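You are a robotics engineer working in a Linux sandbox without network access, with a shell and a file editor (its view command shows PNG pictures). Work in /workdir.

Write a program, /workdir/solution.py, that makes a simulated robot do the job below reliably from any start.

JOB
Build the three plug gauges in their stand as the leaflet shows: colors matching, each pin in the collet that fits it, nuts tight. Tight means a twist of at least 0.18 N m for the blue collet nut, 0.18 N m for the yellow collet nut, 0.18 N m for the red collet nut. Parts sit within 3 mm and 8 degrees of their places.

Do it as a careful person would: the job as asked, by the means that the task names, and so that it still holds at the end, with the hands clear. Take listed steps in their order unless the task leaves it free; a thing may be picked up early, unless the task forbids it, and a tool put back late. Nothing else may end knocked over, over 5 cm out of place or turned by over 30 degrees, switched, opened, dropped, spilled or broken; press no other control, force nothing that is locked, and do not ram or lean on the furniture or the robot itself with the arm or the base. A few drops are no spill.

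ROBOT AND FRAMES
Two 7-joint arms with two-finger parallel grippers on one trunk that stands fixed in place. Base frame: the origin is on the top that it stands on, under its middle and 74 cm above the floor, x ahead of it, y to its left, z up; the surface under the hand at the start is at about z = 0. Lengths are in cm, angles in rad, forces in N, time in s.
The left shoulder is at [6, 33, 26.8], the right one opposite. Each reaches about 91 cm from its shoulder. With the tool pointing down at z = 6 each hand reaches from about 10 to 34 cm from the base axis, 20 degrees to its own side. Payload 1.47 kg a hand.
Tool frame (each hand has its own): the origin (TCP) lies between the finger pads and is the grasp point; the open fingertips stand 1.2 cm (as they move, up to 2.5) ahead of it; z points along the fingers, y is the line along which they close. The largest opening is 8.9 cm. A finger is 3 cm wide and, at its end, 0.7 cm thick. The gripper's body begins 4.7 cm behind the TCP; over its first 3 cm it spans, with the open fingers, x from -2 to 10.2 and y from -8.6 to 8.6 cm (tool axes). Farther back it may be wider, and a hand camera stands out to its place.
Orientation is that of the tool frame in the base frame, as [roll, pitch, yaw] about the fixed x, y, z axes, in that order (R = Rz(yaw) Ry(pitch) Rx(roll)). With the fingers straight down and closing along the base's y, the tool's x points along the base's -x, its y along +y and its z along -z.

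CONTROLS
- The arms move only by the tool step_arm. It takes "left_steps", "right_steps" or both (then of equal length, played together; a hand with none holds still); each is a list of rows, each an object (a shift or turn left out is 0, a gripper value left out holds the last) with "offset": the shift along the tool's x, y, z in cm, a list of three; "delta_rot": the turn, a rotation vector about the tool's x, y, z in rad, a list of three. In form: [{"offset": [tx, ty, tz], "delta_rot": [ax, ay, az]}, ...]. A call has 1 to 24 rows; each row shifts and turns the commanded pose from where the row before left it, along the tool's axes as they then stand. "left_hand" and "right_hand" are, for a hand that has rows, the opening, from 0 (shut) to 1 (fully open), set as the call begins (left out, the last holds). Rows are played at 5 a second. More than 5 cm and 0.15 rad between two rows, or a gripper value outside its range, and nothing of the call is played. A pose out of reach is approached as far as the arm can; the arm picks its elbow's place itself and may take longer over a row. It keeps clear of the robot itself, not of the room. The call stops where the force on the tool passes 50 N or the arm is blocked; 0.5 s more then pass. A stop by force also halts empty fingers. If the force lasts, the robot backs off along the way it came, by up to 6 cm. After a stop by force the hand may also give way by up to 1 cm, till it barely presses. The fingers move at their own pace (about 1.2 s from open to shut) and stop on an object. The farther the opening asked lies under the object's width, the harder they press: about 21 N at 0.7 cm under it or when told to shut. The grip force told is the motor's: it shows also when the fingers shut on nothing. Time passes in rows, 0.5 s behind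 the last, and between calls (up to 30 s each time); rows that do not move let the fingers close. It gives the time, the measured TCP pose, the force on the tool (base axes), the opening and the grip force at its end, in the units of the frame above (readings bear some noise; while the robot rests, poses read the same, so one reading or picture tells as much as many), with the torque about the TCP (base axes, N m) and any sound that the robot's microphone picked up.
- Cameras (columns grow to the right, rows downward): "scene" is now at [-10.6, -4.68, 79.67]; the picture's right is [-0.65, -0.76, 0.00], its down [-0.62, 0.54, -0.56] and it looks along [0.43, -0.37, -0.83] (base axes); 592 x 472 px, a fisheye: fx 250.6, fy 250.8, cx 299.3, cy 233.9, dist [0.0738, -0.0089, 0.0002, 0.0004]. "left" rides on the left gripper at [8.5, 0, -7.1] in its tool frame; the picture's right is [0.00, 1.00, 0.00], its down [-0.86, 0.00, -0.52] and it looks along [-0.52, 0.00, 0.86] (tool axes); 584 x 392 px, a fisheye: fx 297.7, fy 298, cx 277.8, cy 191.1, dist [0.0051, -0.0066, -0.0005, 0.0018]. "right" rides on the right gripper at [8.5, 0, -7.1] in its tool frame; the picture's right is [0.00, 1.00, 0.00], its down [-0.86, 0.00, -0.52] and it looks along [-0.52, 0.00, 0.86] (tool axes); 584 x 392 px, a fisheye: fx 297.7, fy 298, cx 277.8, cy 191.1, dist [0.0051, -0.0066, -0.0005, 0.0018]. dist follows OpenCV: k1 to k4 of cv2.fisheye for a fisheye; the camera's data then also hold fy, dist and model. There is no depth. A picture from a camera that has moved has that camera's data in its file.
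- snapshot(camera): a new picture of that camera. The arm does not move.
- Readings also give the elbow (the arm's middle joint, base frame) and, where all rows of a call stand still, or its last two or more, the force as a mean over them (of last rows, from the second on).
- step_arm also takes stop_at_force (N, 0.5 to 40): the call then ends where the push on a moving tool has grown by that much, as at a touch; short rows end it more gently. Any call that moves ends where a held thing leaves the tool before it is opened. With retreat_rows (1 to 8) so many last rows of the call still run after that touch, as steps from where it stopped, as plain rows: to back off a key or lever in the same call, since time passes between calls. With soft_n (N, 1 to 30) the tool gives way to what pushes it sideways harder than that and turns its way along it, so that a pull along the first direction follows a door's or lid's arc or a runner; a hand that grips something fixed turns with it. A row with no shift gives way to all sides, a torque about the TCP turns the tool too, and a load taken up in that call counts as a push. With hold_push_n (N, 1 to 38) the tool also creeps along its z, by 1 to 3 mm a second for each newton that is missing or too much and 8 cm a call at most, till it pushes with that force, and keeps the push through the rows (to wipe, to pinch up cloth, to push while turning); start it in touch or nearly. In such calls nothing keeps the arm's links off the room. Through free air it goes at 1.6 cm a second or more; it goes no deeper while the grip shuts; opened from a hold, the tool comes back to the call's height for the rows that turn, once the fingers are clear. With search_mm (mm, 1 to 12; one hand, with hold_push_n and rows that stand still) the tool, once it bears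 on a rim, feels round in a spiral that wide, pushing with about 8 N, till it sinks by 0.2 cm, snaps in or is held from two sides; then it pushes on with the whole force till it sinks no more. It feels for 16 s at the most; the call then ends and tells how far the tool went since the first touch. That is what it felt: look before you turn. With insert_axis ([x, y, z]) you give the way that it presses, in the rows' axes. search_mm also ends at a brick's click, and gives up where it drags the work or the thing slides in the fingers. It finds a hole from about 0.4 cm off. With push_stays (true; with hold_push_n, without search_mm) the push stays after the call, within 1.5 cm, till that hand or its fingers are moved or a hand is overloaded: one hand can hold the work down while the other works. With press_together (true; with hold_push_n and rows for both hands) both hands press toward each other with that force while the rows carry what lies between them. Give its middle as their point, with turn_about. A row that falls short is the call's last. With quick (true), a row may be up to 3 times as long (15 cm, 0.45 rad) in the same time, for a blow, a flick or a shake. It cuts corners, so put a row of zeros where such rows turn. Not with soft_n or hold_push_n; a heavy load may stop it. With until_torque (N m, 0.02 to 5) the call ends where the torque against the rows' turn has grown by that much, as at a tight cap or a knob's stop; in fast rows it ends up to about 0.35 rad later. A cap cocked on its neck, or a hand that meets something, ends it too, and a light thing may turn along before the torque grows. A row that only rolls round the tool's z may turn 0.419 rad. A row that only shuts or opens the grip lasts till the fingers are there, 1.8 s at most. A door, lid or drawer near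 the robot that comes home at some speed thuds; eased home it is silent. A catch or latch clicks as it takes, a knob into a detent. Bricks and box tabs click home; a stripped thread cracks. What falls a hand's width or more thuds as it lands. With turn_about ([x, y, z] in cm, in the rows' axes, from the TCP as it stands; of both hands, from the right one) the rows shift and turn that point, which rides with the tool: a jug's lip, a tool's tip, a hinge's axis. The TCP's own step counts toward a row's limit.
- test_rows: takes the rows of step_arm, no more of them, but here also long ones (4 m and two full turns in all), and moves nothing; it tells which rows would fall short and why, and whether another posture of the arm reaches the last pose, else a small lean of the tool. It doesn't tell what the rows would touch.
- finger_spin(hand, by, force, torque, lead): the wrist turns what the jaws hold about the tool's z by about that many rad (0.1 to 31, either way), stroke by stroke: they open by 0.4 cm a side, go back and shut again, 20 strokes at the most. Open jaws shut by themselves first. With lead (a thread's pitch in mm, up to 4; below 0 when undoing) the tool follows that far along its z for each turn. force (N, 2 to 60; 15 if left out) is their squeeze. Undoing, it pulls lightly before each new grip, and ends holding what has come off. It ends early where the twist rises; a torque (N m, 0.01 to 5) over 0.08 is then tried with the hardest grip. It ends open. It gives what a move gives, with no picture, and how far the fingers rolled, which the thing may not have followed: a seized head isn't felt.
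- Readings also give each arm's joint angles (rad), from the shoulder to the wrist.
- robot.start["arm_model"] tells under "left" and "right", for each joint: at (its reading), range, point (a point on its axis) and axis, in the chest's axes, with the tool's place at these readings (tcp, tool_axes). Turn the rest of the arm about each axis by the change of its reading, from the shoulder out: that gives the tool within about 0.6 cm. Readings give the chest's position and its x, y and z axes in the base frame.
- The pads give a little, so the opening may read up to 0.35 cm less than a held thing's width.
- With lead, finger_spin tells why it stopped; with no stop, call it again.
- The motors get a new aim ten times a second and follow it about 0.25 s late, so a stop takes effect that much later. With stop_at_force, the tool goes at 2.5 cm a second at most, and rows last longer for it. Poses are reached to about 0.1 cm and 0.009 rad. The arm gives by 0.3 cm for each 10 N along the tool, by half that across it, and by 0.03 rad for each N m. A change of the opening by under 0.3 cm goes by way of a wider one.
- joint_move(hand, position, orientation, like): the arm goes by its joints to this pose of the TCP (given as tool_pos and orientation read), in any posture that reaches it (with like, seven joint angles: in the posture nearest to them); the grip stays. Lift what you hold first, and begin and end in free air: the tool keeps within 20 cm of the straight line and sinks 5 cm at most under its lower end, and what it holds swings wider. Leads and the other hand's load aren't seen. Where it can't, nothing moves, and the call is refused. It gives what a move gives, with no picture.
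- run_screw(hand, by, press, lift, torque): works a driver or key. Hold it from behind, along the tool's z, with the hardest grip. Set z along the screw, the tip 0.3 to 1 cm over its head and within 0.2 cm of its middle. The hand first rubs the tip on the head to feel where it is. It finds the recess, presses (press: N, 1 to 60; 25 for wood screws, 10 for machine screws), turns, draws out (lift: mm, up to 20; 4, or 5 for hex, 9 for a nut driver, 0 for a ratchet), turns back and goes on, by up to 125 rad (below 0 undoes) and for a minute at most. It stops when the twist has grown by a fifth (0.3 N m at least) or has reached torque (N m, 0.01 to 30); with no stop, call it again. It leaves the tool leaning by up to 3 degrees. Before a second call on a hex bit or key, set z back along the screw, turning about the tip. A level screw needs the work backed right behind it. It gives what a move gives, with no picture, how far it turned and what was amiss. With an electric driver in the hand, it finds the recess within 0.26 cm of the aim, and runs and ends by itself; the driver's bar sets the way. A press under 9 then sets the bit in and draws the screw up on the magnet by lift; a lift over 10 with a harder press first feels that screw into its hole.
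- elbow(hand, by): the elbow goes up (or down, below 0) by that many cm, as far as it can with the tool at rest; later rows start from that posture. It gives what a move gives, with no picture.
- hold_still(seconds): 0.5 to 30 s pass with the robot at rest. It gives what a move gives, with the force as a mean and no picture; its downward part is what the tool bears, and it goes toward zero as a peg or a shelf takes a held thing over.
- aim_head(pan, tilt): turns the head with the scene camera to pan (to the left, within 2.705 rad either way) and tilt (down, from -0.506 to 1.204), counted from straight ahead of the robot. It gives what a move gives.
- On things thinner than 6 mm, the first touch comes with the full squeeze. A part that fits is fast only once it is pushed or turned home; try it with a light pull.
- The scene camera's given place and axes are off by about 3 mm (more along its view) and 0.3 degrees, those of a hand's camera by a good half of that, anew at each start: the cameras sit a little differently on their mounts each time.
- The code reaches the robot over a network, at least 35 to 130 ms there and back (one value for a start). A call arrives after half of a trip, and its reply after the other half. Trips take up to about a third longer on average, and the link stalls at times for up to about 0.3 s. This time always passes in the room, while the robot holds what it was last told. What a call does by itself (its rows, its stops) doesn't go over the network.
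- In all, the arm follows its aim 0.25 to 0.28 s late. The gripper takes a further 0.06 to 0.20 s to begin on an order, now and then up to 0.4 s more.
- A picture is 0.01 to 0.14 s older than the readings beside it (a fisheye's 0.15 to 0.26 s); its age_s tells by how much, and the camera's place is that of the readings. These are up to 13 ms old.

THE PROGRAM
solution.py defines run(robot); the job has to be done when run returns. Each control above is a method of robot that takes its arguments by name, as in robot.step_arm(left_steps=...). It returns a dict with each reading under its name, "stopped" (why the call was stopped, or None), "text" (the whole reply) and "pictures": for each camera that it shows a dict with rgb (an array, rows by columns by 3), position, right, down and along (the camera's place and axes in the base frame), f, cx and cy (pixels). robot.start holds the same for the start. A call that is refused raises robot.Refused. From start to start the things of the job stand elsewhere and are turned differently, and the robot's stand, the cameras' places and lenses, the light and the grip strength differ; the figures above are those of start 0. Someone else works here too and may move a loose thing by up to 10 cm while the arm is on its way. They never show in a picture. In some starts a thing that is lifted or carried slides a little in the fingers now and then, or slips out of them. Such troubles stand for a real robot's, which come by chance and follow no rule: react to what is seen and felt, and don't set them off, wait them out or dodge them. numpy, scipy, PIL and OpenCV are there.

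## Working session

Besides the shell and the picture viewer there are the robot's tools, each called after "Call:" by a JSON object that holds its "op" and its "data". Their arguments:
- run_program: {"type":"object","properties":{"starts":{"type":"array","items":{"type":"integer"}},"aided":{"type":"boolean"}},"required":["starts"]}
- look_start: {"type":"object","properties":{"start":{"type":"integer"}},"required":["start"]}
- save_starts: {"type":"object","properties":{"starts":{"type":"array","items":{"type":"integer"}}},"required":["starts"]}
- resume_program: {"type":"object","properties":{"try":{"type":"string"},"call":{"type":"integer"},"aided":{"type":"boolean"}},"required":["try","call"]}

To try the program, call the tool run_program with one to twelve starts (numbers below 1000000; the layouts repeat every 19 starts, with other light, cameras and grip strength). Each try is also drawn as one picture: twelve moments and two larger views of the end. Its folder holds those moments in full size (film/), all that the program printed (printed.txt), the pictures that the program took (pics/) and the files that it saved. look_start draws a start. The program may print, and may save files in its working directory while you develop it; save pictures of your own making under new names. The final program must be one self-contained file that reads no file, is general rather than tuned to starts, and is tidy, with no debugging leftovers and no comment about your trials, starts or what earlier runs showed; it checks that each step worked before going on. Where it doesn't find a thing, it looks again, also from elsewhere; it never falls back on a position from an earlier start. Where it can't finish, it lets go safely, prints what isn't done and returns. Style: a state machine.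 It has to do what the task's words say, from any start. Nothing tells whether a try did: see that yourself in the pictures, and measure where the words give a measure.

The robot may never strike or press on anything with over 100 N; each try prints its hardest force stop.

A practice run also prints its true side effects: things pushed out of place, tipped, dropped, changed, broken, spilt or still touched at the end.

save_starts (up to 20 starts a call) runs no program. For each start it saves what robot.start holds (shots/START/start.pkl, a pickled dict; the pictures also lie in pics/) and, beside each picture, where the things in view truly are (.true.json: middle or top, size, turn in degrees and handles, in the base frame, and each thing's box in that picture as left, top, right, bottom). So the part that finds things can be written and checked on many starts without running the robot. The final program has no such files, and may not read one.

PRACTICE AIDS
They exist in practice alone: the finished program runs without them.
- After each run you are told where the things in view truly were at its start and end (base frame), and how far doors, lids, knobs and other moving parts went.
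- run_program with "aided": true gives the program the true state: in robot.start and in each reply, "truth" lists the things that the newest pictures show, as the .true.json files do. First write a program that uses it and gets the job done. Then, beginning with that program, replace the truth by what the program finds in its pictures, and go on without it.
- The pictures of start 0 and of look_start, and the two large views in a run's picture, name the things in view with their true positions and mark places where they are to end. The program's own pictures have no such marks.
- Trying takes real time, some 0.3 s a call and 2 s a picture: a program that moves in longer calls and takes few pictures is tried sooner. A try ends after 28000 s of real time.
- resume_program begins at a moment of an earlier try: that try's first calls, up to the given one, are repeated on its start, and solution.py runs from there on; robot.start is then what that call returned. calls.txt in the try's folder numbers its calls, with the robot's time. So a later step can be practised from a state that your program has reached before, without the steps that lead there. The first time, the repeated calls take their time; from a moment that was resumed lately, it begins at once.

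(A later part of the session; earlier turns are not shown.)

```bash
cd /workdir && cat src/00_head.py src/05_const.py src/10_geometry.py src/20_outline.py src/25_things.py
```

```text
"""Builds the three plug gauges in their stand, in the order of the leaflet."""

import collections
import contextlib
import copy
import itertools

import cv2
import numpy as np
from scipy import ndimage, spatial
from scipy.spatial.transform import Rotation

BORES = {"blue": 0.8, "yellow": 1.0, "red": 1.2}  # cm, as printed on the stand and the leaflet
TWIST = 0.26      # N m put on a nut; 0.18 is tight
PITCH = 0.15      # cm, of the nuts' thread
NUT_HOME = 8.4    # height of a tight nut's foot

MAX_OPENING = 8.9
FINGER_BOXES = 8  # so many boxes make up the two fingers
WRIST = 24.7      # from the TCP back to the wrist
SHOULDER = 26.8
UPPER_ARM, FOREARM, WRIST_OFFSET = 29.8, 35.1, 7.6
LEAST_BEND = 0.1  # of the hand from the forearm; any straighter, and the wrist may turn over
REST_POSTURE = [-0.4, -0.5, 0.0, 2.1, -0.3, 1.7, -2.1]
SLACK = 1.8       # by how much the fingers open wider than a part
ROOMY = 2.0       # a gap that is wide enough for any move
LIFT = 3.3        # a part is carried this high, just clear of the small parts, where the way is free
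PATIENCE = 10     # setbacks with one part before it is given up
STILL = {"offset": [0.0, 0.0, 0.0]}
# ----------------------------------------------------------------------------
# Geometry: poses, the fisheye camera and convex solids
# ----------------------------------------------------------------------------

def unit(v):
    v = np.asarray(v, float)
    return v / (np.linalg.norm(v, axis=-1, keepdims=True) + 1e-12)


def wrap(angle, period=2 * np.pi):
    return (angle + period / 2) % period - period / 2


def turn(x=0.0, y=0.0, z=0.0):
    """Rotation matrix of a rotation vector."""
    return Rotation.from_rotvec([x, y, z]).as_matrix()


def rotvec(matrix):
    return Rotation.from_matrix(matrix).as_rotvec()


def gaps(points, others):
    """How far each point is from the nearest of the others, as seen from above."""
    return spatial.cKDTree(others[:, :2]).query(points[:, :2])[0]


def best_first(items):
    """Tuples that begin with a score, the highest first."""
    return sorted(items, key=lambda item: -item[0])


def cheapest_first(items):
    """Tuples that begin with a cost, the lowest first."""
    return sorted(items, key=lambda item: item[0])


class Pose:
    """A rigid frame: position p (cm) and axes R."""

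    def __init__(self, p=(0, 0, 0), R=None):
        self.p = np.array(p, float)
        self.R = np.eye(3) if R is None else np.array(R, float)

    def __matmul__(self, other):
        return Pose(self.p + self.R @ other.p, self.R @ other.R)

    def inverse(self):
        return Pose(-self.R.T @ self.p, self.R.T)

    def apply(self, points):
        return np.asarray(points, float) @ self.R.T + self.p

    def local(self, points):
        return (np.asarray(points, float) - self.p) @ self.R

    def shifted(self, x=0.0, y=0.0, z=0.0):
        return Pose(self.p + [x, y, z], self.R)

    def at_height(self, z):
        return Pose([self.p[0], self.p[1], z], self.R)

    def nudged(self, step):
        """Shifted by step[:3] and turned by step[3:], along the parent's axes."""
        return Pose(self.p + step[:3], turn(*step[3:]) @ self.R)

    @property
    def yaw(self):
        """Heading, taken from the y axis so that it also serves for a tool."""
        return np.arctan2(-self.R[0, 1], self.R[1, 1])

    @property
    def lean(self):
        """Of a tool from straight down, positive with the camera on the upper side."""
        return np.arctan2(self.R[2, 0], -self.R[2, 2])

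    def angle_to(self, other):
        return np.linalg.norm(rotvec(self.R.T @ other.R))


def upright(x, y, z=0.0, yaw=0.0):
    return Pose([x, y, z], turn(z=yaw))


def tool_down(x, y, z, yaw=0.0, lean=0.0):
    """Fingers down; at yaw 0 the camera is on the robot's side and looks ahead."""
    return Pose([x, y, z], turn(z=yaw) @ np.diag([-1.0, 1.0, -1.0]) @ turn(y=lean))


def densely(path):
    """The poses of a path with others close together between them."""
    for start, goal in zip(path, path[1:]):
        step = np.r_[goal.p - start.p, rotvec(goal.R @ start.R.T)]
        for share in spaced(np.linalg.norm(step[:3]) + 10 * np.linalg.norm(step[3:]), 2.0):
            yield start.nudged(step * share)


class View:
    """A picture and the fisheye camera that took it."""

    def __init__(self, picture, pose=None):
        self.rgb = np.ascontiguousarray(picture["rgb"]).astype(np.float32)
        axes = np.array([picture["right"], picture["down"], picture["along"]], float).T
        self.pose = pose or Pose(picture["position"], Rotation.from_matrix(axes).as_matrix())
        self.focal = np.array([picture["f"], picture.get("fy", picture["f"])], float)
        self.centre = np.array([picture["cx"], picture["cy"]], float)
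        self.fisheye = picture.get("model") == "fisheye"
        self.dist = np.array(picture["dist"][:4], float) if self.fisheye else np.zeros(4)
        self.size = np.array(self.rgb.shape[1::-1])
        self.blockers = []

    def _stretch(self, angle):
        if not self.fisheye:
            return np.tan(np.minimum(angle, 1.5)) / angle
        a, k = angle * angle, self.dist
        return 1 + a * (k[0] + a * (k[1] + a * (k[2] + a * k[3])))

    def project(self, points, pose=None):
        q = (pose or self.pose).local(points)
        radius = np.hypot(q[..., 0], q[..., 1]) + 1e-9
        angle = np.arctan2(radius, q[..., 2])
        scale = angle * self._stretch(angle) / radius
        return q[..., :2] * scale[..., None] * self.focal + self.centre

    def inside(self, pixels, margin=3):
        within = np.all((pixels >= margin) & (pixels <= self.size - 1 - margin), axis=-1)
        return within & (np.linalg.norm((pixels - self.centre) / self.focal, axis=-1) < 1.03)

    def sample(self, image, pixels):
        flat = np.asarray(pixels, np.float32).reshape(-1, pixels.shape[-2], 2)
        values = cv2.remap(image, flat[..., 0], flat[..., 1], cv2.INTER_LINEAR,
                           borderMode=cv2.BORDER_REPLICATE)
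        return values.reshape(pixels.shape[:-1] + image.shape[2:])

    def hidden(self, points):
        """Which points lie behind one of the known blockers."""
        result = np.zeros(len(points), bool)
        for pose, solids in self.blockers:
            eye, local = pose.local(self.pose.p), pose.local(points)
            for solid in solids:
                result |= solid.entry(eye, local) < 0.995
        return result


class Solid:
    """The convex body between two rings of corners, both anticlockwise from above."""

    def __init__(self, low, high):
        low, high = np.array(low, float), np.array(high, float)
        n = len(low)
        ring, after = np.arange(n), (np.arange(n) + 1) % n
        sides = unit(np.cross(low[after] - low, high - low))
        cap = unit(np.cross(low[1] - low[0], low[2] - low[1]))
        self.corners = np.vstack([low, high])
        self.normals = np.vstack([sides, -cap, cap])
        self.offsets = np.sum(self.normals * np.vstack([low, low[0], high[0]]), axis=1)
        self.starts = np.vstack([low, high, low[after]])
        self.ends = np.vstack([low[after], high[after], high[after]])
        self.faces = np.column_stack([np.tile(ring, 3), np.r_[[n] * n, [n + 1] * n, after]])

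    def contour(self, eye, spacing):
        """Points on the outline as seen from eye, and the outward direction at each."""
        facing = self.normals @ eye > self.offsets
        edges = np.flatnonzero(facing[self.faces[:, 0]] != facing[self.faces[:, 1]])
        points, along, index = points_along(self.starts[edges], self.ends[edges], spacing)
        outward = unit(np.cross(along, points - eye))
        side = np.sum(outward * self.normals[self.faces[edges][index]].sum(axis=1), axis=1)
        return points, outward * np.sign(side)[:, None], along

    def entry(self, eye, points):
        """Where the ray from eye (0) through each point (1) enters; inf if it misses."""
        slope = (points - eye) @ self.normals.T
        reach = (self.offsets - self.normals @ eye) / np.where(np.abs(slope) < 1e-9, 1e-9, slope)
        enter = np.where(slope < 0, reach, 0.0).max(axis=1)
        leave = np.where(slope >= 0, reach, np.inf).min(axis=1)
        return np.where(enter < leave, enter, np.inf)

    def surface(self, spacing):
        """Points spread over the sides and the top."""
        low, high = np.split(self.corners, 2)
        rings = [low + (high - low) * share for share in spaced(np.linalg.norm(high - low, axis=1).max(), spacing)]
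        middle = high.mean(axis=0)
        rings += [middle + (high - middle) * share
                  for share in spaced(np.abs(self.normals[:-2] @ middle - self.offsets[:-2]).max(), spacing)[:-1]]
        points = np.vstack([np.vstack([corners, points_along(corners, np.roll(corners, -1, axis=0), spacing / 2)[0]])
                            for corners in rings])
        return points[np.unique(np.round(points / spacing / 0.7), axis=0, return_index=True)[1]]

    def distance(self, points):
        """How far the points are outside (a little too low near the edges)."""
        return (points @ self.normals.T - self.offsets).max(axis=-1)


def spaced(length, spacing):
    """Shares from 0 to 1 that cut a length into steps of at most spacing."""
    return np.linspace(0, 1, int(np.ceil(length / spacing)) + 1)


def points_along(starts, ends, spacing):
    """Evenly spread points on segments, their directions and the segment of each."""
    counts = np.maximum(1, np.round(np.linalg.norm(ends - starts, axis=1) / spacing)).astype(int)
    index = np.repeat(np.arange(len(starts)), counts)
    share = (np.arange(len(index)) - np.repeat(np.cumsum(counts) - counts, counts) + 0.5) / counts[index]
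    return starts[index] + (ends - starts)[index] * share[:, None], unit(ends - starts)[index], index


def ring(width, z, sides=32, at=(0, 0)):
    """A regular polygon, `width` across its flats, with a corner on the x axis."""
    angles = np.arange(sides) * 2 * np.pi / sides
    radius = width / 2 / np.cos(np.pi / sides) ** (1 if sides < 12 else 0.67)
    return np.column_stack([at[0] + radius * np.cos(angles), at[1] + radius * np.sin(angles), np.full(sides, z)])


def column(width, z0, z1, sides=32, at=(0, 0), top_width=None):
    return Solid(ring(width, z0, sides, at), ring(top_width or width, z1, sides, at))


def rectangle(x0, x1, y0, y1, z):
    return np.array([[x0, y0, z], [x1, y0, z], [x1, y1, z], [x0, y1, z]], float)


def box(x0, x1, y0, y1, z0, z1):
    return Solid(rectangle(x0, x1, y0, y1, z0), rectangle(x0, x1, y0, y1, z1))


# ----------------------------------------------------------------------------
# Fitting the outline of a known shape to the edges in pictures
# ----------------------------------------------------------------------------

class Shape:
    """Solids whose joint outline shows, and level polygons that show from where they run anticlockwise."""

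    def __init__(self, solids, marks=(), plain=(), spacing=0.15):
        self.solids, self.marks, self.plain = list(solids), list(marks), list(plain)
        self.spacing = spacing
        self.body = self.solids + self.plain

    def edges(self, eye):
        """Visible edge points, their outward directions and their tangents."""
        found = [np.zeros((3, 0, 3))]
        for solid in self.solids:
            points, outward, along = solid.contour(eye, self.spacing)
            keep = np.ones(len(points), bool)
            for other in self.body:
                if other is not solid:
                    entry = other.entry(eye, points + 0.03 * outward)
                    keep &= np.isinf(entry) if other in self.solids else entry > 0.995
            found.append((points[keep], outward[keep], along[keep]))
        for mark in self.marks:
            normal = unit(np.cross(mark[1] - mark[0], mark[2] - mark[1]))
            if unit(eye - mark[0]) @ normal > 0.2:
                points, along, _ = points_along(mark, np.roll(mark, -1, axis=0), self.spacing)
                keep = np.all([solid.entry(eye, points + 0.1 * normal) > 0.995 for solid in self.body], axis=0)
                found.append((points[keep], np.cross(along[keep], normal), along[keep]))
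        return [np.vstack(part) for part in zip(*found)]


class Edges:
    """The edges of one picture that lie next to a shape's projected outline."""

    def __init__(self, view, camera, shape, pose, reach):
        points, outward, along = shape.edges(pose.local(camera.p))
        world = pose.apply(points)
        pixels = view.project(world, camera)
        self.total = len(points)
        keep = view.inside(pixels, reach + 2) & ~view.hidden(world)
        points, outward, along, pixels = points[keep], outward[keep], along[keep], pixels[keep]
        tangent = view.project(pose.apply(points + 0.02 * along), camera) - pixels
        normal = unit(tangent[:, ::-1] * [1, -1])
        beside = view.project(pose.apply(points + 0.02 * outward), camera) - pixels
        normal *= np.sign(np.sum(normal * beside, axis=1))[:, None]
        self.points, self.normal = points, normal
        self.pixels, self.weight = pixels, np.zeros(len(points))
        if len(points):
            self._search(view, reach)

    def _search(self, view, reach):
        steps = np.arange(-reach - 1, reach + 1.01, 0.5)
        line = self.pixels[:, None] + steps[:, None] * self.normal[:, None]
        aside = self.normal[:, None, ::-1] * [1, -1]
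        profile = sum(view.sample(view.rgb, line + k * aside) for k in (-1, 0, 1)) / 3
        slope = np.linalg.norm(profile[:, 2:] - profile[:, :-2], axis=2)
        slope = ndimage.gaussian_filter1d(slope, 0.8, axis=1, mode="nearest")
        left, mid, right = slope[:, :-2], slope[:, 1:-1], slope[:, 2:]
        where = steps[2:-2]
        score = mid * ((mid > left) & (mid >= right)) * np.exp(-0.5 * (where / reach) ** 2)
        rows, best = np.arange(len(score)), score.argmax(axis=1)
        a, b, c = left[rows, best], mid[rows, best], right[rows, best]
        shift = where[best] + 0.25 * np.clip((c - a) / np.maximum(2 * b - a - c, 1e-6), -1, 1)
        self.pixels = self.pixels + shift[:, None] * self.normal
        self.weight = (score[rows, best] > 0) * np.clip((b - 2.0) / 8.0, 0, 1)

    def misfit(self, view, camera, pose):
        return np.sum((view.project(pose.apply(self.points), camera) - self.pixels) * self.normal, axis=1)


class Fit:
    """Adjusts parameters, about zero with the given spread, till outlines meet edges.

    arrange(parameters) lists (view, camera pose, shape, shape pose).
    """

    def __init__(self, arrange, spread, reaches=(4, 3, 2, 2), start=None):
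        spread = np.r_[spread, 0.3]  # the last one: pixels by which blur fattens a shape
        x = np.r_[np.zeros(len(spread) - 1) if start is None else start, 0.0]
        for reach in reaches:
            edges = [Edges(*item, reach) for item in arrange(x[:-1])]
            trust = np.concatenate([e.weight for e in edges])

            def misfit(x):
                return x[-1] + np.concatenate([e.misfit(view, camera, pose) for e, (view, camera, _, pose)
                                               in zip(edges, arrange(x[:-1]))])

            error = misfit(x)
            slopes = np.column_stack([(misfit(x + step) - error) * 1e3 for step in np.diag(spread) / 1e3])
            step = np.zeros(len(x))
            for width in (reach, reach / 2, reach / 4):
                weight = trust / (1 + ((error + slopes @ step) / width) ** 2) ** 2
                normal = slopes.T @ (slopes * weight[:, None]) + np.eye(len(x))
                step = -np.linalg.solve(normal, slopes.T @ (weight * error) + x / spread)
            x = x + step * spread
        error = misfit(x)
        self.x = x[:-1]
        self.support = float(np.sum(trust * (np.abs(error) < 0.8))) / max(len(error), 1)
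        self.seen = len(error) / max(sum(e.total for e in edges), 1)


def best_fit(arrange, spread, starts, reaches=(4, 3, 2, 2)):
    """The best of the fits from several starts."""
    return max((Fit(arrange, spread, reaches, start) for start in starts), key=lambda fit: fit.support)


# ----------------------------------------------------------------------------
# The things of the job (cm). A part's frame is at its foot, z along its axis.
# ----------------------------------------------------------------------------

def standing(pose):
    return abs(pose.R[2, 2]) > 0.7


def heading(pose):
    """Which way the axis of a lying part points."""
    return np.arctan2(pose.R[1, 2], pose.R[0, 2])


class Part:
    """A part of one gauge: its shape, how it is held, where it goes, and where it is."""

    def __init__(self, colour, name, solids, marks, zone, pinch, mouth, seat, painted=None, sides=0, slope=0.0):
        self.colour, self.name, self.sides = colour, name, sides
        self.tint = "steel" if name == "pin" else colour
        self.shape = Shape(solids, marks, spacing=0.12)
        self.coarse = Shape(solids, spacing=0.3)
        self.paint = Shape(painted or solids, spacing=0.3)
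        self.points = np.vstack([solid.surface(0.5) for solid in solids])
        self.corners = np.vstack([solid.corners for solid in solids])
        self.corners[self.corners[:, 2] < 0.15, 2] = 0.0
        self.height = self.corners[:, 2].max()
        self.middle = np.array([0, 0, self.height / 2])
        self.zone = zone    # the stretch of its axis on which the pads bear
        self.pinch = pinch  # and the point on the axis that is best held 1 cm deep in them
        self.mouth = mouth  # the foot's height over the table where it starts to go in
        self.seat = seat    # and where it is home
        self.slope = slope  # of its axis when it lies
        self.pose = None    # as long as it hasn't been found
        self.doubtful = False  # it has to be looked at from close by before it is taken
        self.seated = self.held = False
        self.leads = []     # places at which to look for it if it is missing
        self.vain = []      # places at which it seemed to be, but wasn't
        self.tried = []     # tool poses that have been used on it
        self.setbacks = 0

    def __str__(self):
        return f"{self.colour} {self.name}"

    @property
    def camouflaged(self):
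        """Whether it is a pin that stands up or lies on steel, so that only its edges tell of it."""
        return self.name == "pin" and self.pose is not None and self.pose.apply(self.middle)[2] > 1.4

    def width(self, hold):
        """Between the pads of a tool that has this pose in its frame."""
        return np.ptp(self.corners @ hold.R[:, 1])

    def floor(self, pose):
        return pose.apply(self.corners)[:, 2].min()

    def resting(self, axes, spot):
        """Its pose with these axes when it rests with its middle over a spot."""
        pose = Pose(-axes @ self.middle, axes)
        return pose.shifted(*spot).shifted(z=-self.floor(pose))

    def lying(self, yaw):
        return turn(z=yaw) @ turn(y=np.pi / 2 - self.slope) @ turn(z=np.pi / 2)

    def rests(self):
        """Its axes in all the ways in which it can rest on a level top."""
        yaws = np.linspace(0, 2 * np.pi, int(max(16, 4.5 * self.height)), endpoint=False)
        upturned = [] if self.name == "pin" else [turn(y=np.pi)]
        return [np.eye(3)] + upturned + [self.lying(yaw) for yaw in yaws]

    def propped(self, pose):
        """This pose with either end raised, as if that lay on something."""
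        for end, tilt in itertools.product((0, self.height), (0.2, 0.4)):
            hinge, axis = Pose(pose.apply([0, 0, end])), np.cross([0, 0, 1 if end else -1], pose.R[:, 2])
            yield hinge @ Pose(R=turn(*axis * tilt)) @ hinge.inverse() @ pose

    def levelled(self, pose):
        """The exact rest that a measured pose comes close to, if there is one."""
        spot = np.r_[pose.apply(self.middle)[:2], min(LEVELS, key=lambda z: abs(z - self.floor(pose)))]
        for axes in (turn(z=pose.yaw), turn(z=pose.yaw) @ turn(y=np.pi), self.lying(heading(pose))):
            if self.apart(self.resting(axes, spot), pose) < 0.3:
                return self.resting(axes, spot)
        return pose

    def apart(self, pose, other):
        """How far its ends move from one pose to the other."""
        ends = np.array([[0, 0, 0], 2 * self.middle])
        return np.linalg.norm(pose.apply(ends) - other.apply(ends), axis=1).max()

    def rule_out(self):
        """Takes note that it is not where it seemed to be."""
        self.vain.append(self.pose.apply(self.middle))
        self.pose = None

    def ruled_out(self, pose):
        """How often it has been looked for in vain about there."""
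        return sum(np.linalg.norm((pose.apply(self.middle) - place)[:2]) < 3 for place in self.vain)

    def aspects(self, pose):
        """The poses that are all the same to it: either end of a lying pin may become its foot."""
        if self.name == "pin" and not standing(pose):
            return [pose, pose @ Pose(2 * self.middle, turn(x=np.pi))]
        return [pose]


def gauge_parts(colour):
    """The parts of one gauge, in the order in which they go in."""
    bore, grip = BORES[colour], column(2.38, 0.1, 5.85, 6)
    return [Part(colour, "handle", [grip, column(2.28, 5.85, 8.05), column(2.28, 8.05, 8.2, top_width=2.08)],
                 [ring(1.62, 8.13)], zone=(0.2, 5.8), pinch=4.7, mouth=3.8, seat=1.2,
                 painted=[grip, column(2.28, 5.85, 6.7)], sides=6),
            Part(colour, "collet", [column(1.57, 0.08, 2.05), column(2.06, 2.05, 2.87)],
                 [ring(bore + 0.04, 2.81), ring(bore + 0.04, 0.14)[::-1]],
                 zone=(2.05, 2.85), pinch=2.2, mouth=9.4, seat=7.38, slope=0.122),
            Part(colour, "pin", [column(bore, 0.05, PIN_LENGTH)], [],
                 zone=(0.1, 6.25), pinch=5.4, mouth=10.25, seat=7.2),
            Part(colour, "nut", [column(3.14, 0.04, 1.87), column(3.04, 1.87, 2.22, top_width=2.82)],
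                 [ring(bore + 0.3, 2.19), ring(2.4, 0.07)[::-1]], zone=(0.05, 1.85), pinch=1.37, mouth=13.6, seat=8.85)]


PIN_LENGTH = 6.35
SOCKETS = (8.0, 0.0, -8.0)  # along the stand's y; its x points away from the labels
PLATE = box(-4.2, 3.0, -13.2, 13.2, 0.0, 1.2)
STAND = Shape([column(4.0, 1.2, 3.8, 6, at=(0, y)) for y in SOCKETS],
              [rectangle(-3.9, -2.7, y + y0, y + y1, 1.22) for y in SOCKETS for y0, y1 in ((-2.7, 0.9), (0.95, 2.8))],
              plain=[PLATE], spacing=0.3)
LABEL = box(-3.9, -2.7, -2.7, 2.8, 1.2, 1.22)   # from its socket
SWATCH = box(-3.9, -2.7, 0.95, 2.8, 1.2, 1.22)  # the colour on it

HOLES = (-4.5, 0.0, 4.5)  # along the pin block's x
HOLE_FLOOR = 0.5
BLOCK = box(-7.2, 7.2, -2.5, 2.5, 0.0, 2.6)
LEAFLET = Solid(rectangle(-9.7, 9.7, -21, 21, 0.0), rectangle(-0.3, 0.3, -21, 21, 26.5))
LEAFLET_ROOM = Solid(rectangle(-10.7, 10.7, -22, 22, 0.0), rectangle(-3.5, 3.5, -24, 24, 29))  # it is easily pushed
HEAD_POST = [column(10.4, 0, 4.6), column(7.5, 4.6, 9), box(-12, 7.5, -2.7, 2.7, 9, 11.1),
             Solid(ring(4.6, 11, at=(-1.5, 0)), ring(4.6, 60, at=(-12.5, 0)))]
ARM_BASE = [column(12.8, 0, 2), column(10, 2, 17), column(13, 17, 33)]
LEVELS = (0.0, 1.2, 2.6, 3.8)  # of the table, the stand's plate, the block and the sockets


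def block_shape(holes):
    """The pin block with pins in it; holes tells the hole of each pin by its colour."""
    pins = [column(BORES[colour], 2.6, HOLE_FLOOR + PIN_LENGTH, at=(x, 0)) for colour, x in holes.items()]
    return Shape(pins, [np.split(solid.corners, 2)[1] for solid in [BLOCK, *pins]], plain=[BLOCK], spacing=0.2)
```

```bash
cd /workdir && cat src/30_arm.py src/35_sight.py
```

```text
# ----------------------------------------------------------------------------
# The arms
# ----------------------------------------------------------------------------

class Trouble(Exception):
    """A step did not work; the state machine decides how to go on."""


class Link:
    """The robot's controls, with the newest readings kept."""

    def __init__(self, robot):
        self.robot, self.readings = robot, robot.start

    def __call__(self, control, **arguments):
        try:
            reply = getattr(self.robot, control)(**arguments)
        except self.robot.Refused as refusal:
            raise Trouble(f"{control} was refused: {refusal}") from None
        if "left_tool_pos" in reply:
            self.readings = reply
        return reply


def fingertips(opening):
    """How far the fingertips stand ahead of the TCP."""
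    return np.sqrt(5.5 ** 2 - (opening / 2 - 0.9) ** 2) - 2.99


def hand_boxes(opening):
    """The room that the gripper takes in its tool frame, fingers first, as rows of x0, x1, y0, y1, z0, z1."""
    half, tip = opening / 2, fingertips(opening)
    finger = [(1.5, 0.0, 0.8, tip - 1.2, tip), (1.5, 0.0, 1.4, tip - 3.2, tip - 1.2),
              (1.7, 0.0, 2.8, tip - 4.4, tip - 3.2), (1.9, 0.0, 4.2, tip - 7.6, tip - 4.4)]
    boxes = [[-x, x, *sorted((side * (half + y0), side * (half + y1))), z0, z1]
             for side in (-1, 1) for x, y0, y1, z0, z1 in finger]
    span = max(half + 4.2, 5.6)
    return np.array(boxes + [[-2.0, 2.0, -span, span, -11.0, -4.7], [0.0, 10.2, -4.6, 4.6, -11.0, -4.7],
                             [-4.0, 4.0, -5.2, 5.2, -19.0, -7.7], [-6.0, 6.0, -6.0, 6.0, -30.0, -19.0]])


Limbs = collections.namedtuple("Limbs", "elbow wrist roll bend twist")


class Arm:
    """One arm with its gripper and its camera."""

    def __init__(self, link, name):
        self.link, self.name = link, name
        model = link.robot.start["arm_model"][name]
        self.base = np.array(model["point"][0][:2], float)
        self.side = np.sign(self.base[1])
        self.wrist_sense = -np.sign(np.dot(model["axis"][6], model["tool_axes"][2]))
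        self.mount = self.pose.inverse() @ View(link.robot.start["pictures"][name]).pose

    def reading(self, what):
        return self.link.readings[f"{self.name}_{what}"]

    @property
    def pose(self):
        axes = Rotation.from_euler("xyz", self.reading("orientation")).as_matrix()
        return Pose(self.reading("tool_pos"), axes)

    @property
    def opening(self):
        return float(self.reading("opening"))

    def polar(self, point):
        """Distance and bearing of a point from this arm's base."""
        x, y = point[:2] - self.base
        return np.hypot(x, y), np.arctan2(y, x)

    def limbs(self, pose):
        """The arm at a tool pose with its elbow up: two joints, the forearm's roll, the hand's bend and twist."""
        shoulder, axis = np.r_[self.base, SHOULDER], pose.R[:, 2]
        flange = pose.apply([0, 0, -WRIST])
        offset = unit((flange - shoulder) * [1, 1, 0])
        for _ in range(3):
            wrist = flange - WRIST_OFFSET * offset
            reach, line = np.linalg.norm(wrist - shoulder), unit(wrist - shoulder)
            along, hinge = (UPPER_ARM ** 2 - FOREARM ** 2 + reach ** 2) / (2 * reach), unit([line[1], -line[0], 0])
            elbow = shoulder + along * line + np.sqrt(max(UPPER_ARM ** 2 - along ** 2, 0)) * np.cross(hinge, line)
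            forearm = unit(wrist - elbow - 0.22 * np.cross(hinge, wrist - elbow))
            offset = unit(forearm - axis * (forearm @ axis))
        roll = np.arccos(np.clip(np.cross(axis, offset) @ hinge, -1, 1))
        bend = np.arctan2(np.cross(axis, forearm) @ hinge, axis @ forearm)
        return Limbs(elbow, wrist, roll, bend, np.arctan2(offset @ pose.R[:, 1], offset @ pose.R[:, 0]))

    def strain(self, pose):
        """How awkward a pose is for the arm: 0 is easy, inf out of the question."""
        reach = np.linalg.norm(pose.apply([0, 0, -WRIST]) - [*self.base, SHOULDER])
        if not 16 < reach < 73:
            return np.inf
        roll, bend, twist = self.limbs(pose)[2:]
        if bend < LEAST_BEND + 0.05 or abs(twist) > 2.7:
            return np.inf
        excess = [25 - reach, reach - 58, abs(twist) - 2.2, roll - 1.2, 0.3 - bend]
        return np.maximum(excess, 0) @ [0.33, 0.2, 3, 3, 10]

    def forearm_gap(self, pose, points):
        """How far the forearm stays from these points, its own base aside."""
        elbow, wrist = self.limbs(pose)[:2]
        points = points[(points[:, 2] > wrist[2] - 8) & (np.linalg.norm(points[:, :2] - self.base, axis=1) > 8)]
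        along = np.clip((points - wrist) @ (elbow - wrist) / FOREARM ** 2, 0, 1)
        return np.linalg.norm(points - wrist - np.outer(along, elbow - wrist), axis=1).min(initial=np.inf) - 5.0

    def stance(self, radius, outward, z, swivel, lean=0.0):
        """A tool pose given about the base, mirrored for the two arms."""
        bearing = self.side * outward
        x, y = self.base + radius * np.array([np.cos(bearing), np.sin(bearing)])
        return tool_down(x, y, z, bearing + self.side * swivel, lean)

    def sweep(self, start, goal, nearest=22, step=8.0):
        """Poses from start to goal that pass in front of the base and stay within the wrist's range."""
        (r0, a0), (r1, a1) = self.polar(start.p), self.polar(goal.p)
        twist = self.limbs(start).twist
        if np.allclose(start.p[:2], self.pose.p[:2]) and start.angle_to(self.pose) < 0.01:
            joint = self.wrist_sense * self.reading("joint angles")[6]
            twist = joint + wrap(twist - joint)
        spin = a1 - a0 + self.limbs(goal).twist - twist
        spin += wrap(goal.yaw - start.yaw - spin)
        lean0, lean1 = turn(z=-start.yaw) @ start.R, turn(z=-goal.yaw) @ goal.R
        span = np.clip(abs(a1 - a0), 1e-3, 3.0)
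        count = int(np.clip(max(span / 0.25, abs(spin) / 0.8, np.linalg.norm(goal.p - start.p) / step), 1, 12))
        poses = []
        for share in np.arange(1, count) / count:
            radius = np.sin(span) / (np.sin(span * (1 - share)) / r0 + np.sin(span * share) / r1)
            radius, bearing = max(radius, nearest), a0 + (a1 - a0) * share
            x, y = self.base + radius * np.array([np.cos(bearing), np.sin(bearing)])
            lean = lean0 @ turn(*rotvec(lean0.T @ lean1) * share)
            poses.append(Pose([x, y, start.p[2] + (goal.p[2] - start.p[2]) * share],
                              turn(z=start.yaw + spin * share) @ lean))
        return poses + [goal]

    def rows(self, goals, stride, twist=0.14):
        rows, start = [], self.pose
        for goal in goals:
            shift, spin = goal.p - start.p, rotvec(start.R.T @ goal.R)
            count = int(max(1, np.ceil(np.linalg.norm(shift) / stride), np.ceil(np.linalg.norm(spin) / twist)))
            for k in range(count):
                offset = (start.R @ turn(*spin * k / count)).T @ shift / count
                rows.append({"offset": offset.tolist(), "delta_rot": (spin / count).tolist()})
            start = goal
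        return rows

    def reaches(self, goals):
        """Whether the arm can follow these poses without bending its hand over backwards, as far as one test goes."""
        bends = [self.limbs(pose).bend for pose in densely([self.pose, *goals])]
        if min(bends) < min(LEAST_BEND, bends[0] - 0.05):
            return False
        rows = self.rows(goals, 400, 4)[:24]
        count = np.sum(np.cumsum([np.linalg.norm(row["delta_rot"]) for row in rows]) < 12.4)
        reply = self.link("test_rows", **{f"{self.name}_steps": rows[:count]})
        return "every row is in reach" in reply["text"]

    def play(self, rows, opening=None, **options):
        """Plays rows; returns why they were stopped, if they were."""
        if opening is not None:
            options[f"{self.name}_hand"] = float(np.clip(opening / MAX_OPENING, 0, 1))
        for first in range(0, len(rows), 24):
            stopped = self.link("step_arm", **{f"{self.name}_steps": rows[first:first + 24]}, **options)["stopped"]
            if stopped:
                return stopped
        return None

    def move(self, goals, stride=3.2, rest=0, **options):
        stopped = self.play(self.rows(goals, stride) + [STILL] * rest, **options)
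        if stopped or np.linalg.norm(self.pose.p - goals[-1].p) > 1.5 or self.pose.angle_to(goals[-1]) > 0.08:
            raise Trouble(f"the {self.name} arm did not get there ({stopped or 'out of reach'})")

    def settle(self, goal, tolerance=0.07):
        """Corrects in small steps till the tool stands at goal."""
        for _ in range(5):
            if np.linalg.norm((goal.p - self.pose.p) * [1, 1, 0.4]) < tolerance and self.pose.angle_to(goal) < 0.012:
                break
            self.move([goal], stride=0.6, rest=1)

    def shift(self, offset, stride=1.0, **options):
        """A straight move along the base's axes; returns why it was stopped, if it was."""
        return self.play(self.rows([self.pose.shifted(*offset)], stride), **options)

    def grip(self, opening):
        self.play([STILL] * 3, opening=opening)
        for _ in range(4):
            before = self.opening
            self.play([STILL])
            if abs(self.opening - before) < 0.06:
                break

    def straighten(self):
        """Brings the elbow up over the shoulder, with the tool where it is."""
        if np.abs(np.subtract(self.reading("joint angles"), REST_POSTURE)[:3]).max() > 0.6:
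            with contextlib.suppress(Trouble):
                self.link("joint_move", hand=self.name, position=self.reading("tool_pos"),
                          orientation=self.reading("orientation"), like=REST_POSTURE)

    def look(self):
        """A picture from the resting hand, with its fingers marked as hiding things."""
        self.play([STILL] * 2)
        picture = self.link("snapshot", camera=self.name)["pictures"][self.name]
        view = View(picture, self.pose @ self.mount)
        view.tool = self.pose
        fingers = hand_boxes(self.opening)[:FINGER_BOXES + 1] + [-0.1, 0.1, -0.03, 0.03, -0.1, 0.1]
        view.blockers = [(view.tool, [box(*limits) for limits in fingers])]
        return view


# ----------------------------------------------------------------------------
# Reading pictures: colours against the table top, footprints and parts
# ----------------------------------------------------------------------------

def lattice(x0, x1, y0, y1, step):
    x, y = np.meshgrid(np.arange(x0, x1 + 1e-6, step), np.arange(y0, y1 + 1e-6, step), indexing="ij")
    return np.stack([x, y, np.zeros_like(x)], axis=-1)


def around(reach):
    """Level shifts of up to this reach."""
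    return lattice(-reach, reach, -reach, reach, reach / 5).reshape(-1, 3)


CELL = 0.4
CELLS = lattice(-16, 76, -88, 88, CELL)


class Sight:
    """What a picture shows pixel by pixel: the tints of the parts, and what is not bare table."""

    def __init__(self, view):
        self.view = view
        smooth = cv2.GaussianBlur(view.rgb, (0, 0), 0.6)
        pixels = view.project(lattice(0, 50, -55, 55, 1.5).reshape(-1, 3))
        pixels = pixels[view.inside(pixels)]
        if len(pixels) < 50:
            pixels = view.centre + lattice(-150, 150, -150, 50, 10)[..., :2].reshape(-1, 2)
        sample = view.sample(smooth, pixels) + 1
        sample = sample[sample[:, 1] >= 0.6 * np.percentile(sample[:, 1], 75)]
        table = np.median(sample[:, 1]) * np.median(sample / sample[:, 1:2], axis=0)
        level = np.log(smooth / table.astype(np.float32) + 0.06)
        red, blue, light = level[..., 0] - level[..., 1], level[..., 2] - level[..., 1], level[..., 1]
        strange = np.maximum.reduce([blue - red / 2, np.abs(red) / 2, -blue / 4]) + np.maximum(-light - 0.6, 0)
        self.strange = ndimage.grey_closing(np.clip((strange - 0.01) / 0.05, 0, 1), 3)
        shares = {"red": np.minimum(red, 0.6 + 2 * blue) / 0.6, "yellow": np.minimum(-blue, 0.8 - red) / 0.5,
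                  "blue": np.minimum(blue - red - 0.15, 2 * blue - 0.2) / 0.45}
        self.tints = {name: np.clip(2 * share - 0.5, 0, 1) for name, share in shares.items()}
        other = ndimage.grey_dilation(np.maximum.reduce([light < -1.1, *self.tints.values()]), 5)
        self.tints["steel"] = self.strange * (1 - other)

    def afresh(self):
        """A copy from which things can be struck."""
        sight = copy.copy(self)
        sight.tints = {name: image.copy() for name, image in self.tints.items()}
        return sight

    def view_of(self, part):
        """The picture in which a loose part's outline is best found: for steel, one without highlights."""
        view = copy.copy(self.view)
        if part.tint == "steel":
            view.rgb = np.dstack([ndimage.grey_opening(view.rgb.mean(axis=2), 7), 40 * self.strange]).astype(np.float32)
        return view

    def at(self, image, points, outside=0.0):
        """The values of one of these images at points in space."""
        pixels = self.view.project(points)
        return np.where(self.view.inside(pixels), self.view.sample(image, pixels), outside)

    def silhouette(self, solids, pose):
        """The pixels that a thing covers, with a small margin."""
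        mask = np.zeros(self.strange.shape, np.uint8)
        for solid in solids:
            points = pose.apply(np.vstack([solid.corners, points_along(solid.starts, solid.ends, 3.0)[0]]))
            points = points[unit(self.view.pose.local(points))[:, 2] > 0.3]
            if len(points) > 2:
                cv2.fillConvexPoly(mask, cv2.convexHull(np.round(self.view.project(points)).astype(np.int32)), 1)
        return cv2.dilate(mask, np.ones((5, 5), np.uint8))

    def strike(self, tints, solids, pose):
        """Takes a thing that is accounted for out of the pictures of these tints."""
        free = 1 - self.silhouette(solids, pose)
        for tint in tints:
            self.tints[tint] *= free

    def match(self, part, pose, shifts):
        """For a part at each shift: how well its tint fills its outline and no more, and how much is in sight."""
        view, eye = self.view, pose.local(self.view.pose.p)
        middle = pose.apply(part.middle)
        moves = view.project(middle + shifts[:, None]) - view.project(middle)
        shares = []
        for shape, margin in ((part.paint, -0.3), (part.coarse, 0.35)):
            points, outward, _ = shape.edges(eye)
            pixels = view.project(pose.apply(points + margin * outward)) + moves
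            inside, tinted = view.inside(pixels), view.sample(self.tints[part.tint], pixels)
            told = np.minimum(1 - view.sample(self.strange, pixels) + tinted, 1)
            shares.append((np.mean(inside * tinted, axis=1), np.mean(inside * told, axis=1)))
        (within, seen), (beyond, seen_beyond) = shares
        return within / np.maximum(seen, 0.75) - beyond / np.maximum(seen_beyond, 0.75), seen


class Relief:
    """The slopes of brightness in a picture, and how far off the known things are; a pin shows against any ground."""

    def __init__(self, sight, things, misleading):
        self.view = sight.view
        light = np.log(cv2.GaussianBlur(self.view.rgb.mean(axis=2), (0, 0), 1.0) + 10)
        depth = 200.0 * np.all([sight.silhouette(solids, pose) == 0 for pose, solids in misleading], axis=0)
        for pose, solids in things + self.view.blockers:
            for solid in solids:
                away = np.linalg.norm(pose.apply(solid.corners.mean(axis=0)) - self.view.pose.p)
                depth = np.where(sight.silhouette([solid], pose), np.minimum(depth, away), depth)
        self.image = np.dstack([*np.gradient(light)[::-1], depth]).astype(np.float32)

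    def flanks(self, part, pose, shifts):
        """For a pin at each shift: along how much of it both its long edges show, and how much is in sight."""
        axis = pose.apply(np.outer(np.linspace(0.7, 5.9, 9), [0, 0, 1])) + shifts[:, None]
        across = BORES[part.colour] / 2 * unit(np.cross(pose.R[:, 2], axis - self.view.pose.p))
        sides = self.view.project(np.array([axis + across, axis - across]))
        x, y = np.moveaxis(unit(sides[0] - sides[1]), -1, 0)
        dx, dy, depth = np.moveaxis([self.view.sample(self.image, side) for side in sides], -1, 0)
        edge = np.clip((np.abs(dx * x + dy * y) - np.abs(dx * y - dy * x)) / 0.02, 0, 1).min(axis=0)
        seen = np.all(self.view.inside(sides) & (depth > np.linalg.norm(axis - self.view.pose.p, axis=-1)), axis=0)
        return np.mean(edge * seen, axis=1), seen.mean(axis=1)


def flanked(reliefs, part, pose, shifts):
    """For a pin at each shift, how well its long edges show in all the pictures (to 1)."""
    shown, seen = np.sum([relief.flanks(part, pose, shifts) for relief in reliefs], axis=0)
    return shown / np.maximum(seen, 0.55 if len(reliefs) == 1 else 1.7)


def rate(sights, part, pose, shifts):
    """The shift at which a part fits all the pictures best: its score (to 1), its share in sight, its pose."""
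    middle = pose.apply(part.middle)
    sights = [sight for sight in sights if sight.view.inside(sight.view.project(middle), -20)]
    if not sights:
        return 0.0, 0.0, pose
    scores, seen = np.transpose([sight.match(part, pose, shifts) for sight in sights], (1, 0, 2))
    weights = seen ** 2 / [[np.linalg.norm(sight.view.pose.p - middle)] for sight in sights] + 1e-9
    score = np.average(scores, axis=0, weights=weights)
    best = np.argmax(score - 0.01 * np.linalg.norm(shifts, axis=1))
    return score[best], seen[:, best].max(), pose.shifted(*shifts[best])


def chart(sights, z):
    """A map at a height: 0 where some picture shows bare table through it, 1 where none does, 0.5 if unseen."""
    least = np.min([sight.at(sight.strange, CELLS + [0, 0, z], np.inf) for sight in sights], axis=0)
    return np.where(np.isinf(least), 0.5, least).astype(np.float32)


def find_rectangles(cells, solid, yaws, count=1):
    """Where the foot of a solid stands out best in a map: scores and poses."""
    low, high = solid.corners.min(axis=0), solid.corners.max(axis=0)
    half = np.ceil((np.linalg.norm(solid.corners[:, :2], axis=1).max() + 1.5) / CELL) * CELL
    window = lattice(-half, half, -half, half, CELL)
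    scores = []
    for yaw in yaws:
        local = upright(0, 0, 0, yaw).local(window)
        beyond = np.maximum(low - local, local - high)[..., :2].max(axis=-1)
        inner = np.clip(0.5 - beyond / CELL, 0, 1)
        rim = np.clip(0.5 - (beyond - 1.2) / CELL, 0, 1) - inner
        scores.append(cv2.filter2D(cells, -1, (inner / inner.sum() - rim / rim.sum()).astype(np.float32)))
    score, turns, found = np.max(scores, axis=0), np.argmax(scores, axis=0), []
    for _ in range(count):
        cell = np.unravel_index(score.argmax(), score.shape)
        found.append((score[cell], upright(*CELLS[cell], yaws[turns[cell]])))
        score[np.linalg.norm(CELLS - CELLS[cell], axis=-1) < half / 2] = 0
    return found


def fit_on_table(views, shape, pose, reaches=(6, 4, 3, 2)):
    """Slides and turns a shape till it fits the pictures: its pose and the fit."""
    def moved(x):
        return pose.nudged([x[0], x[1], 0, 0, 0, x[2]])

    fit = Fit(lambda x: [(view, view.pose, shape, moved(x)) for view in views], [0.5, 0.5, 0.05], reaches)
    return moved(fit.x), fit


def fit_part(views, part, pose, freedom, reach=5):
    """Shifts and turns a part about its middle, in the ways that are free, till it fits: its pose and the support."""
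    def moved(x):
        return (pose @ Pose(part.middle)).nudged(x * freedom) @ Pose(-part.middle)

    fit = Fit(lambda x: [(view, view.pose, part.shape, moved(x)) for view in views],
              [0.3, 0.3, 0.1, 0.03, 0.03, 0.15], (reach, min(reach, 4), 3, 2, 2))
    return moved(fit.x), fit.support
```

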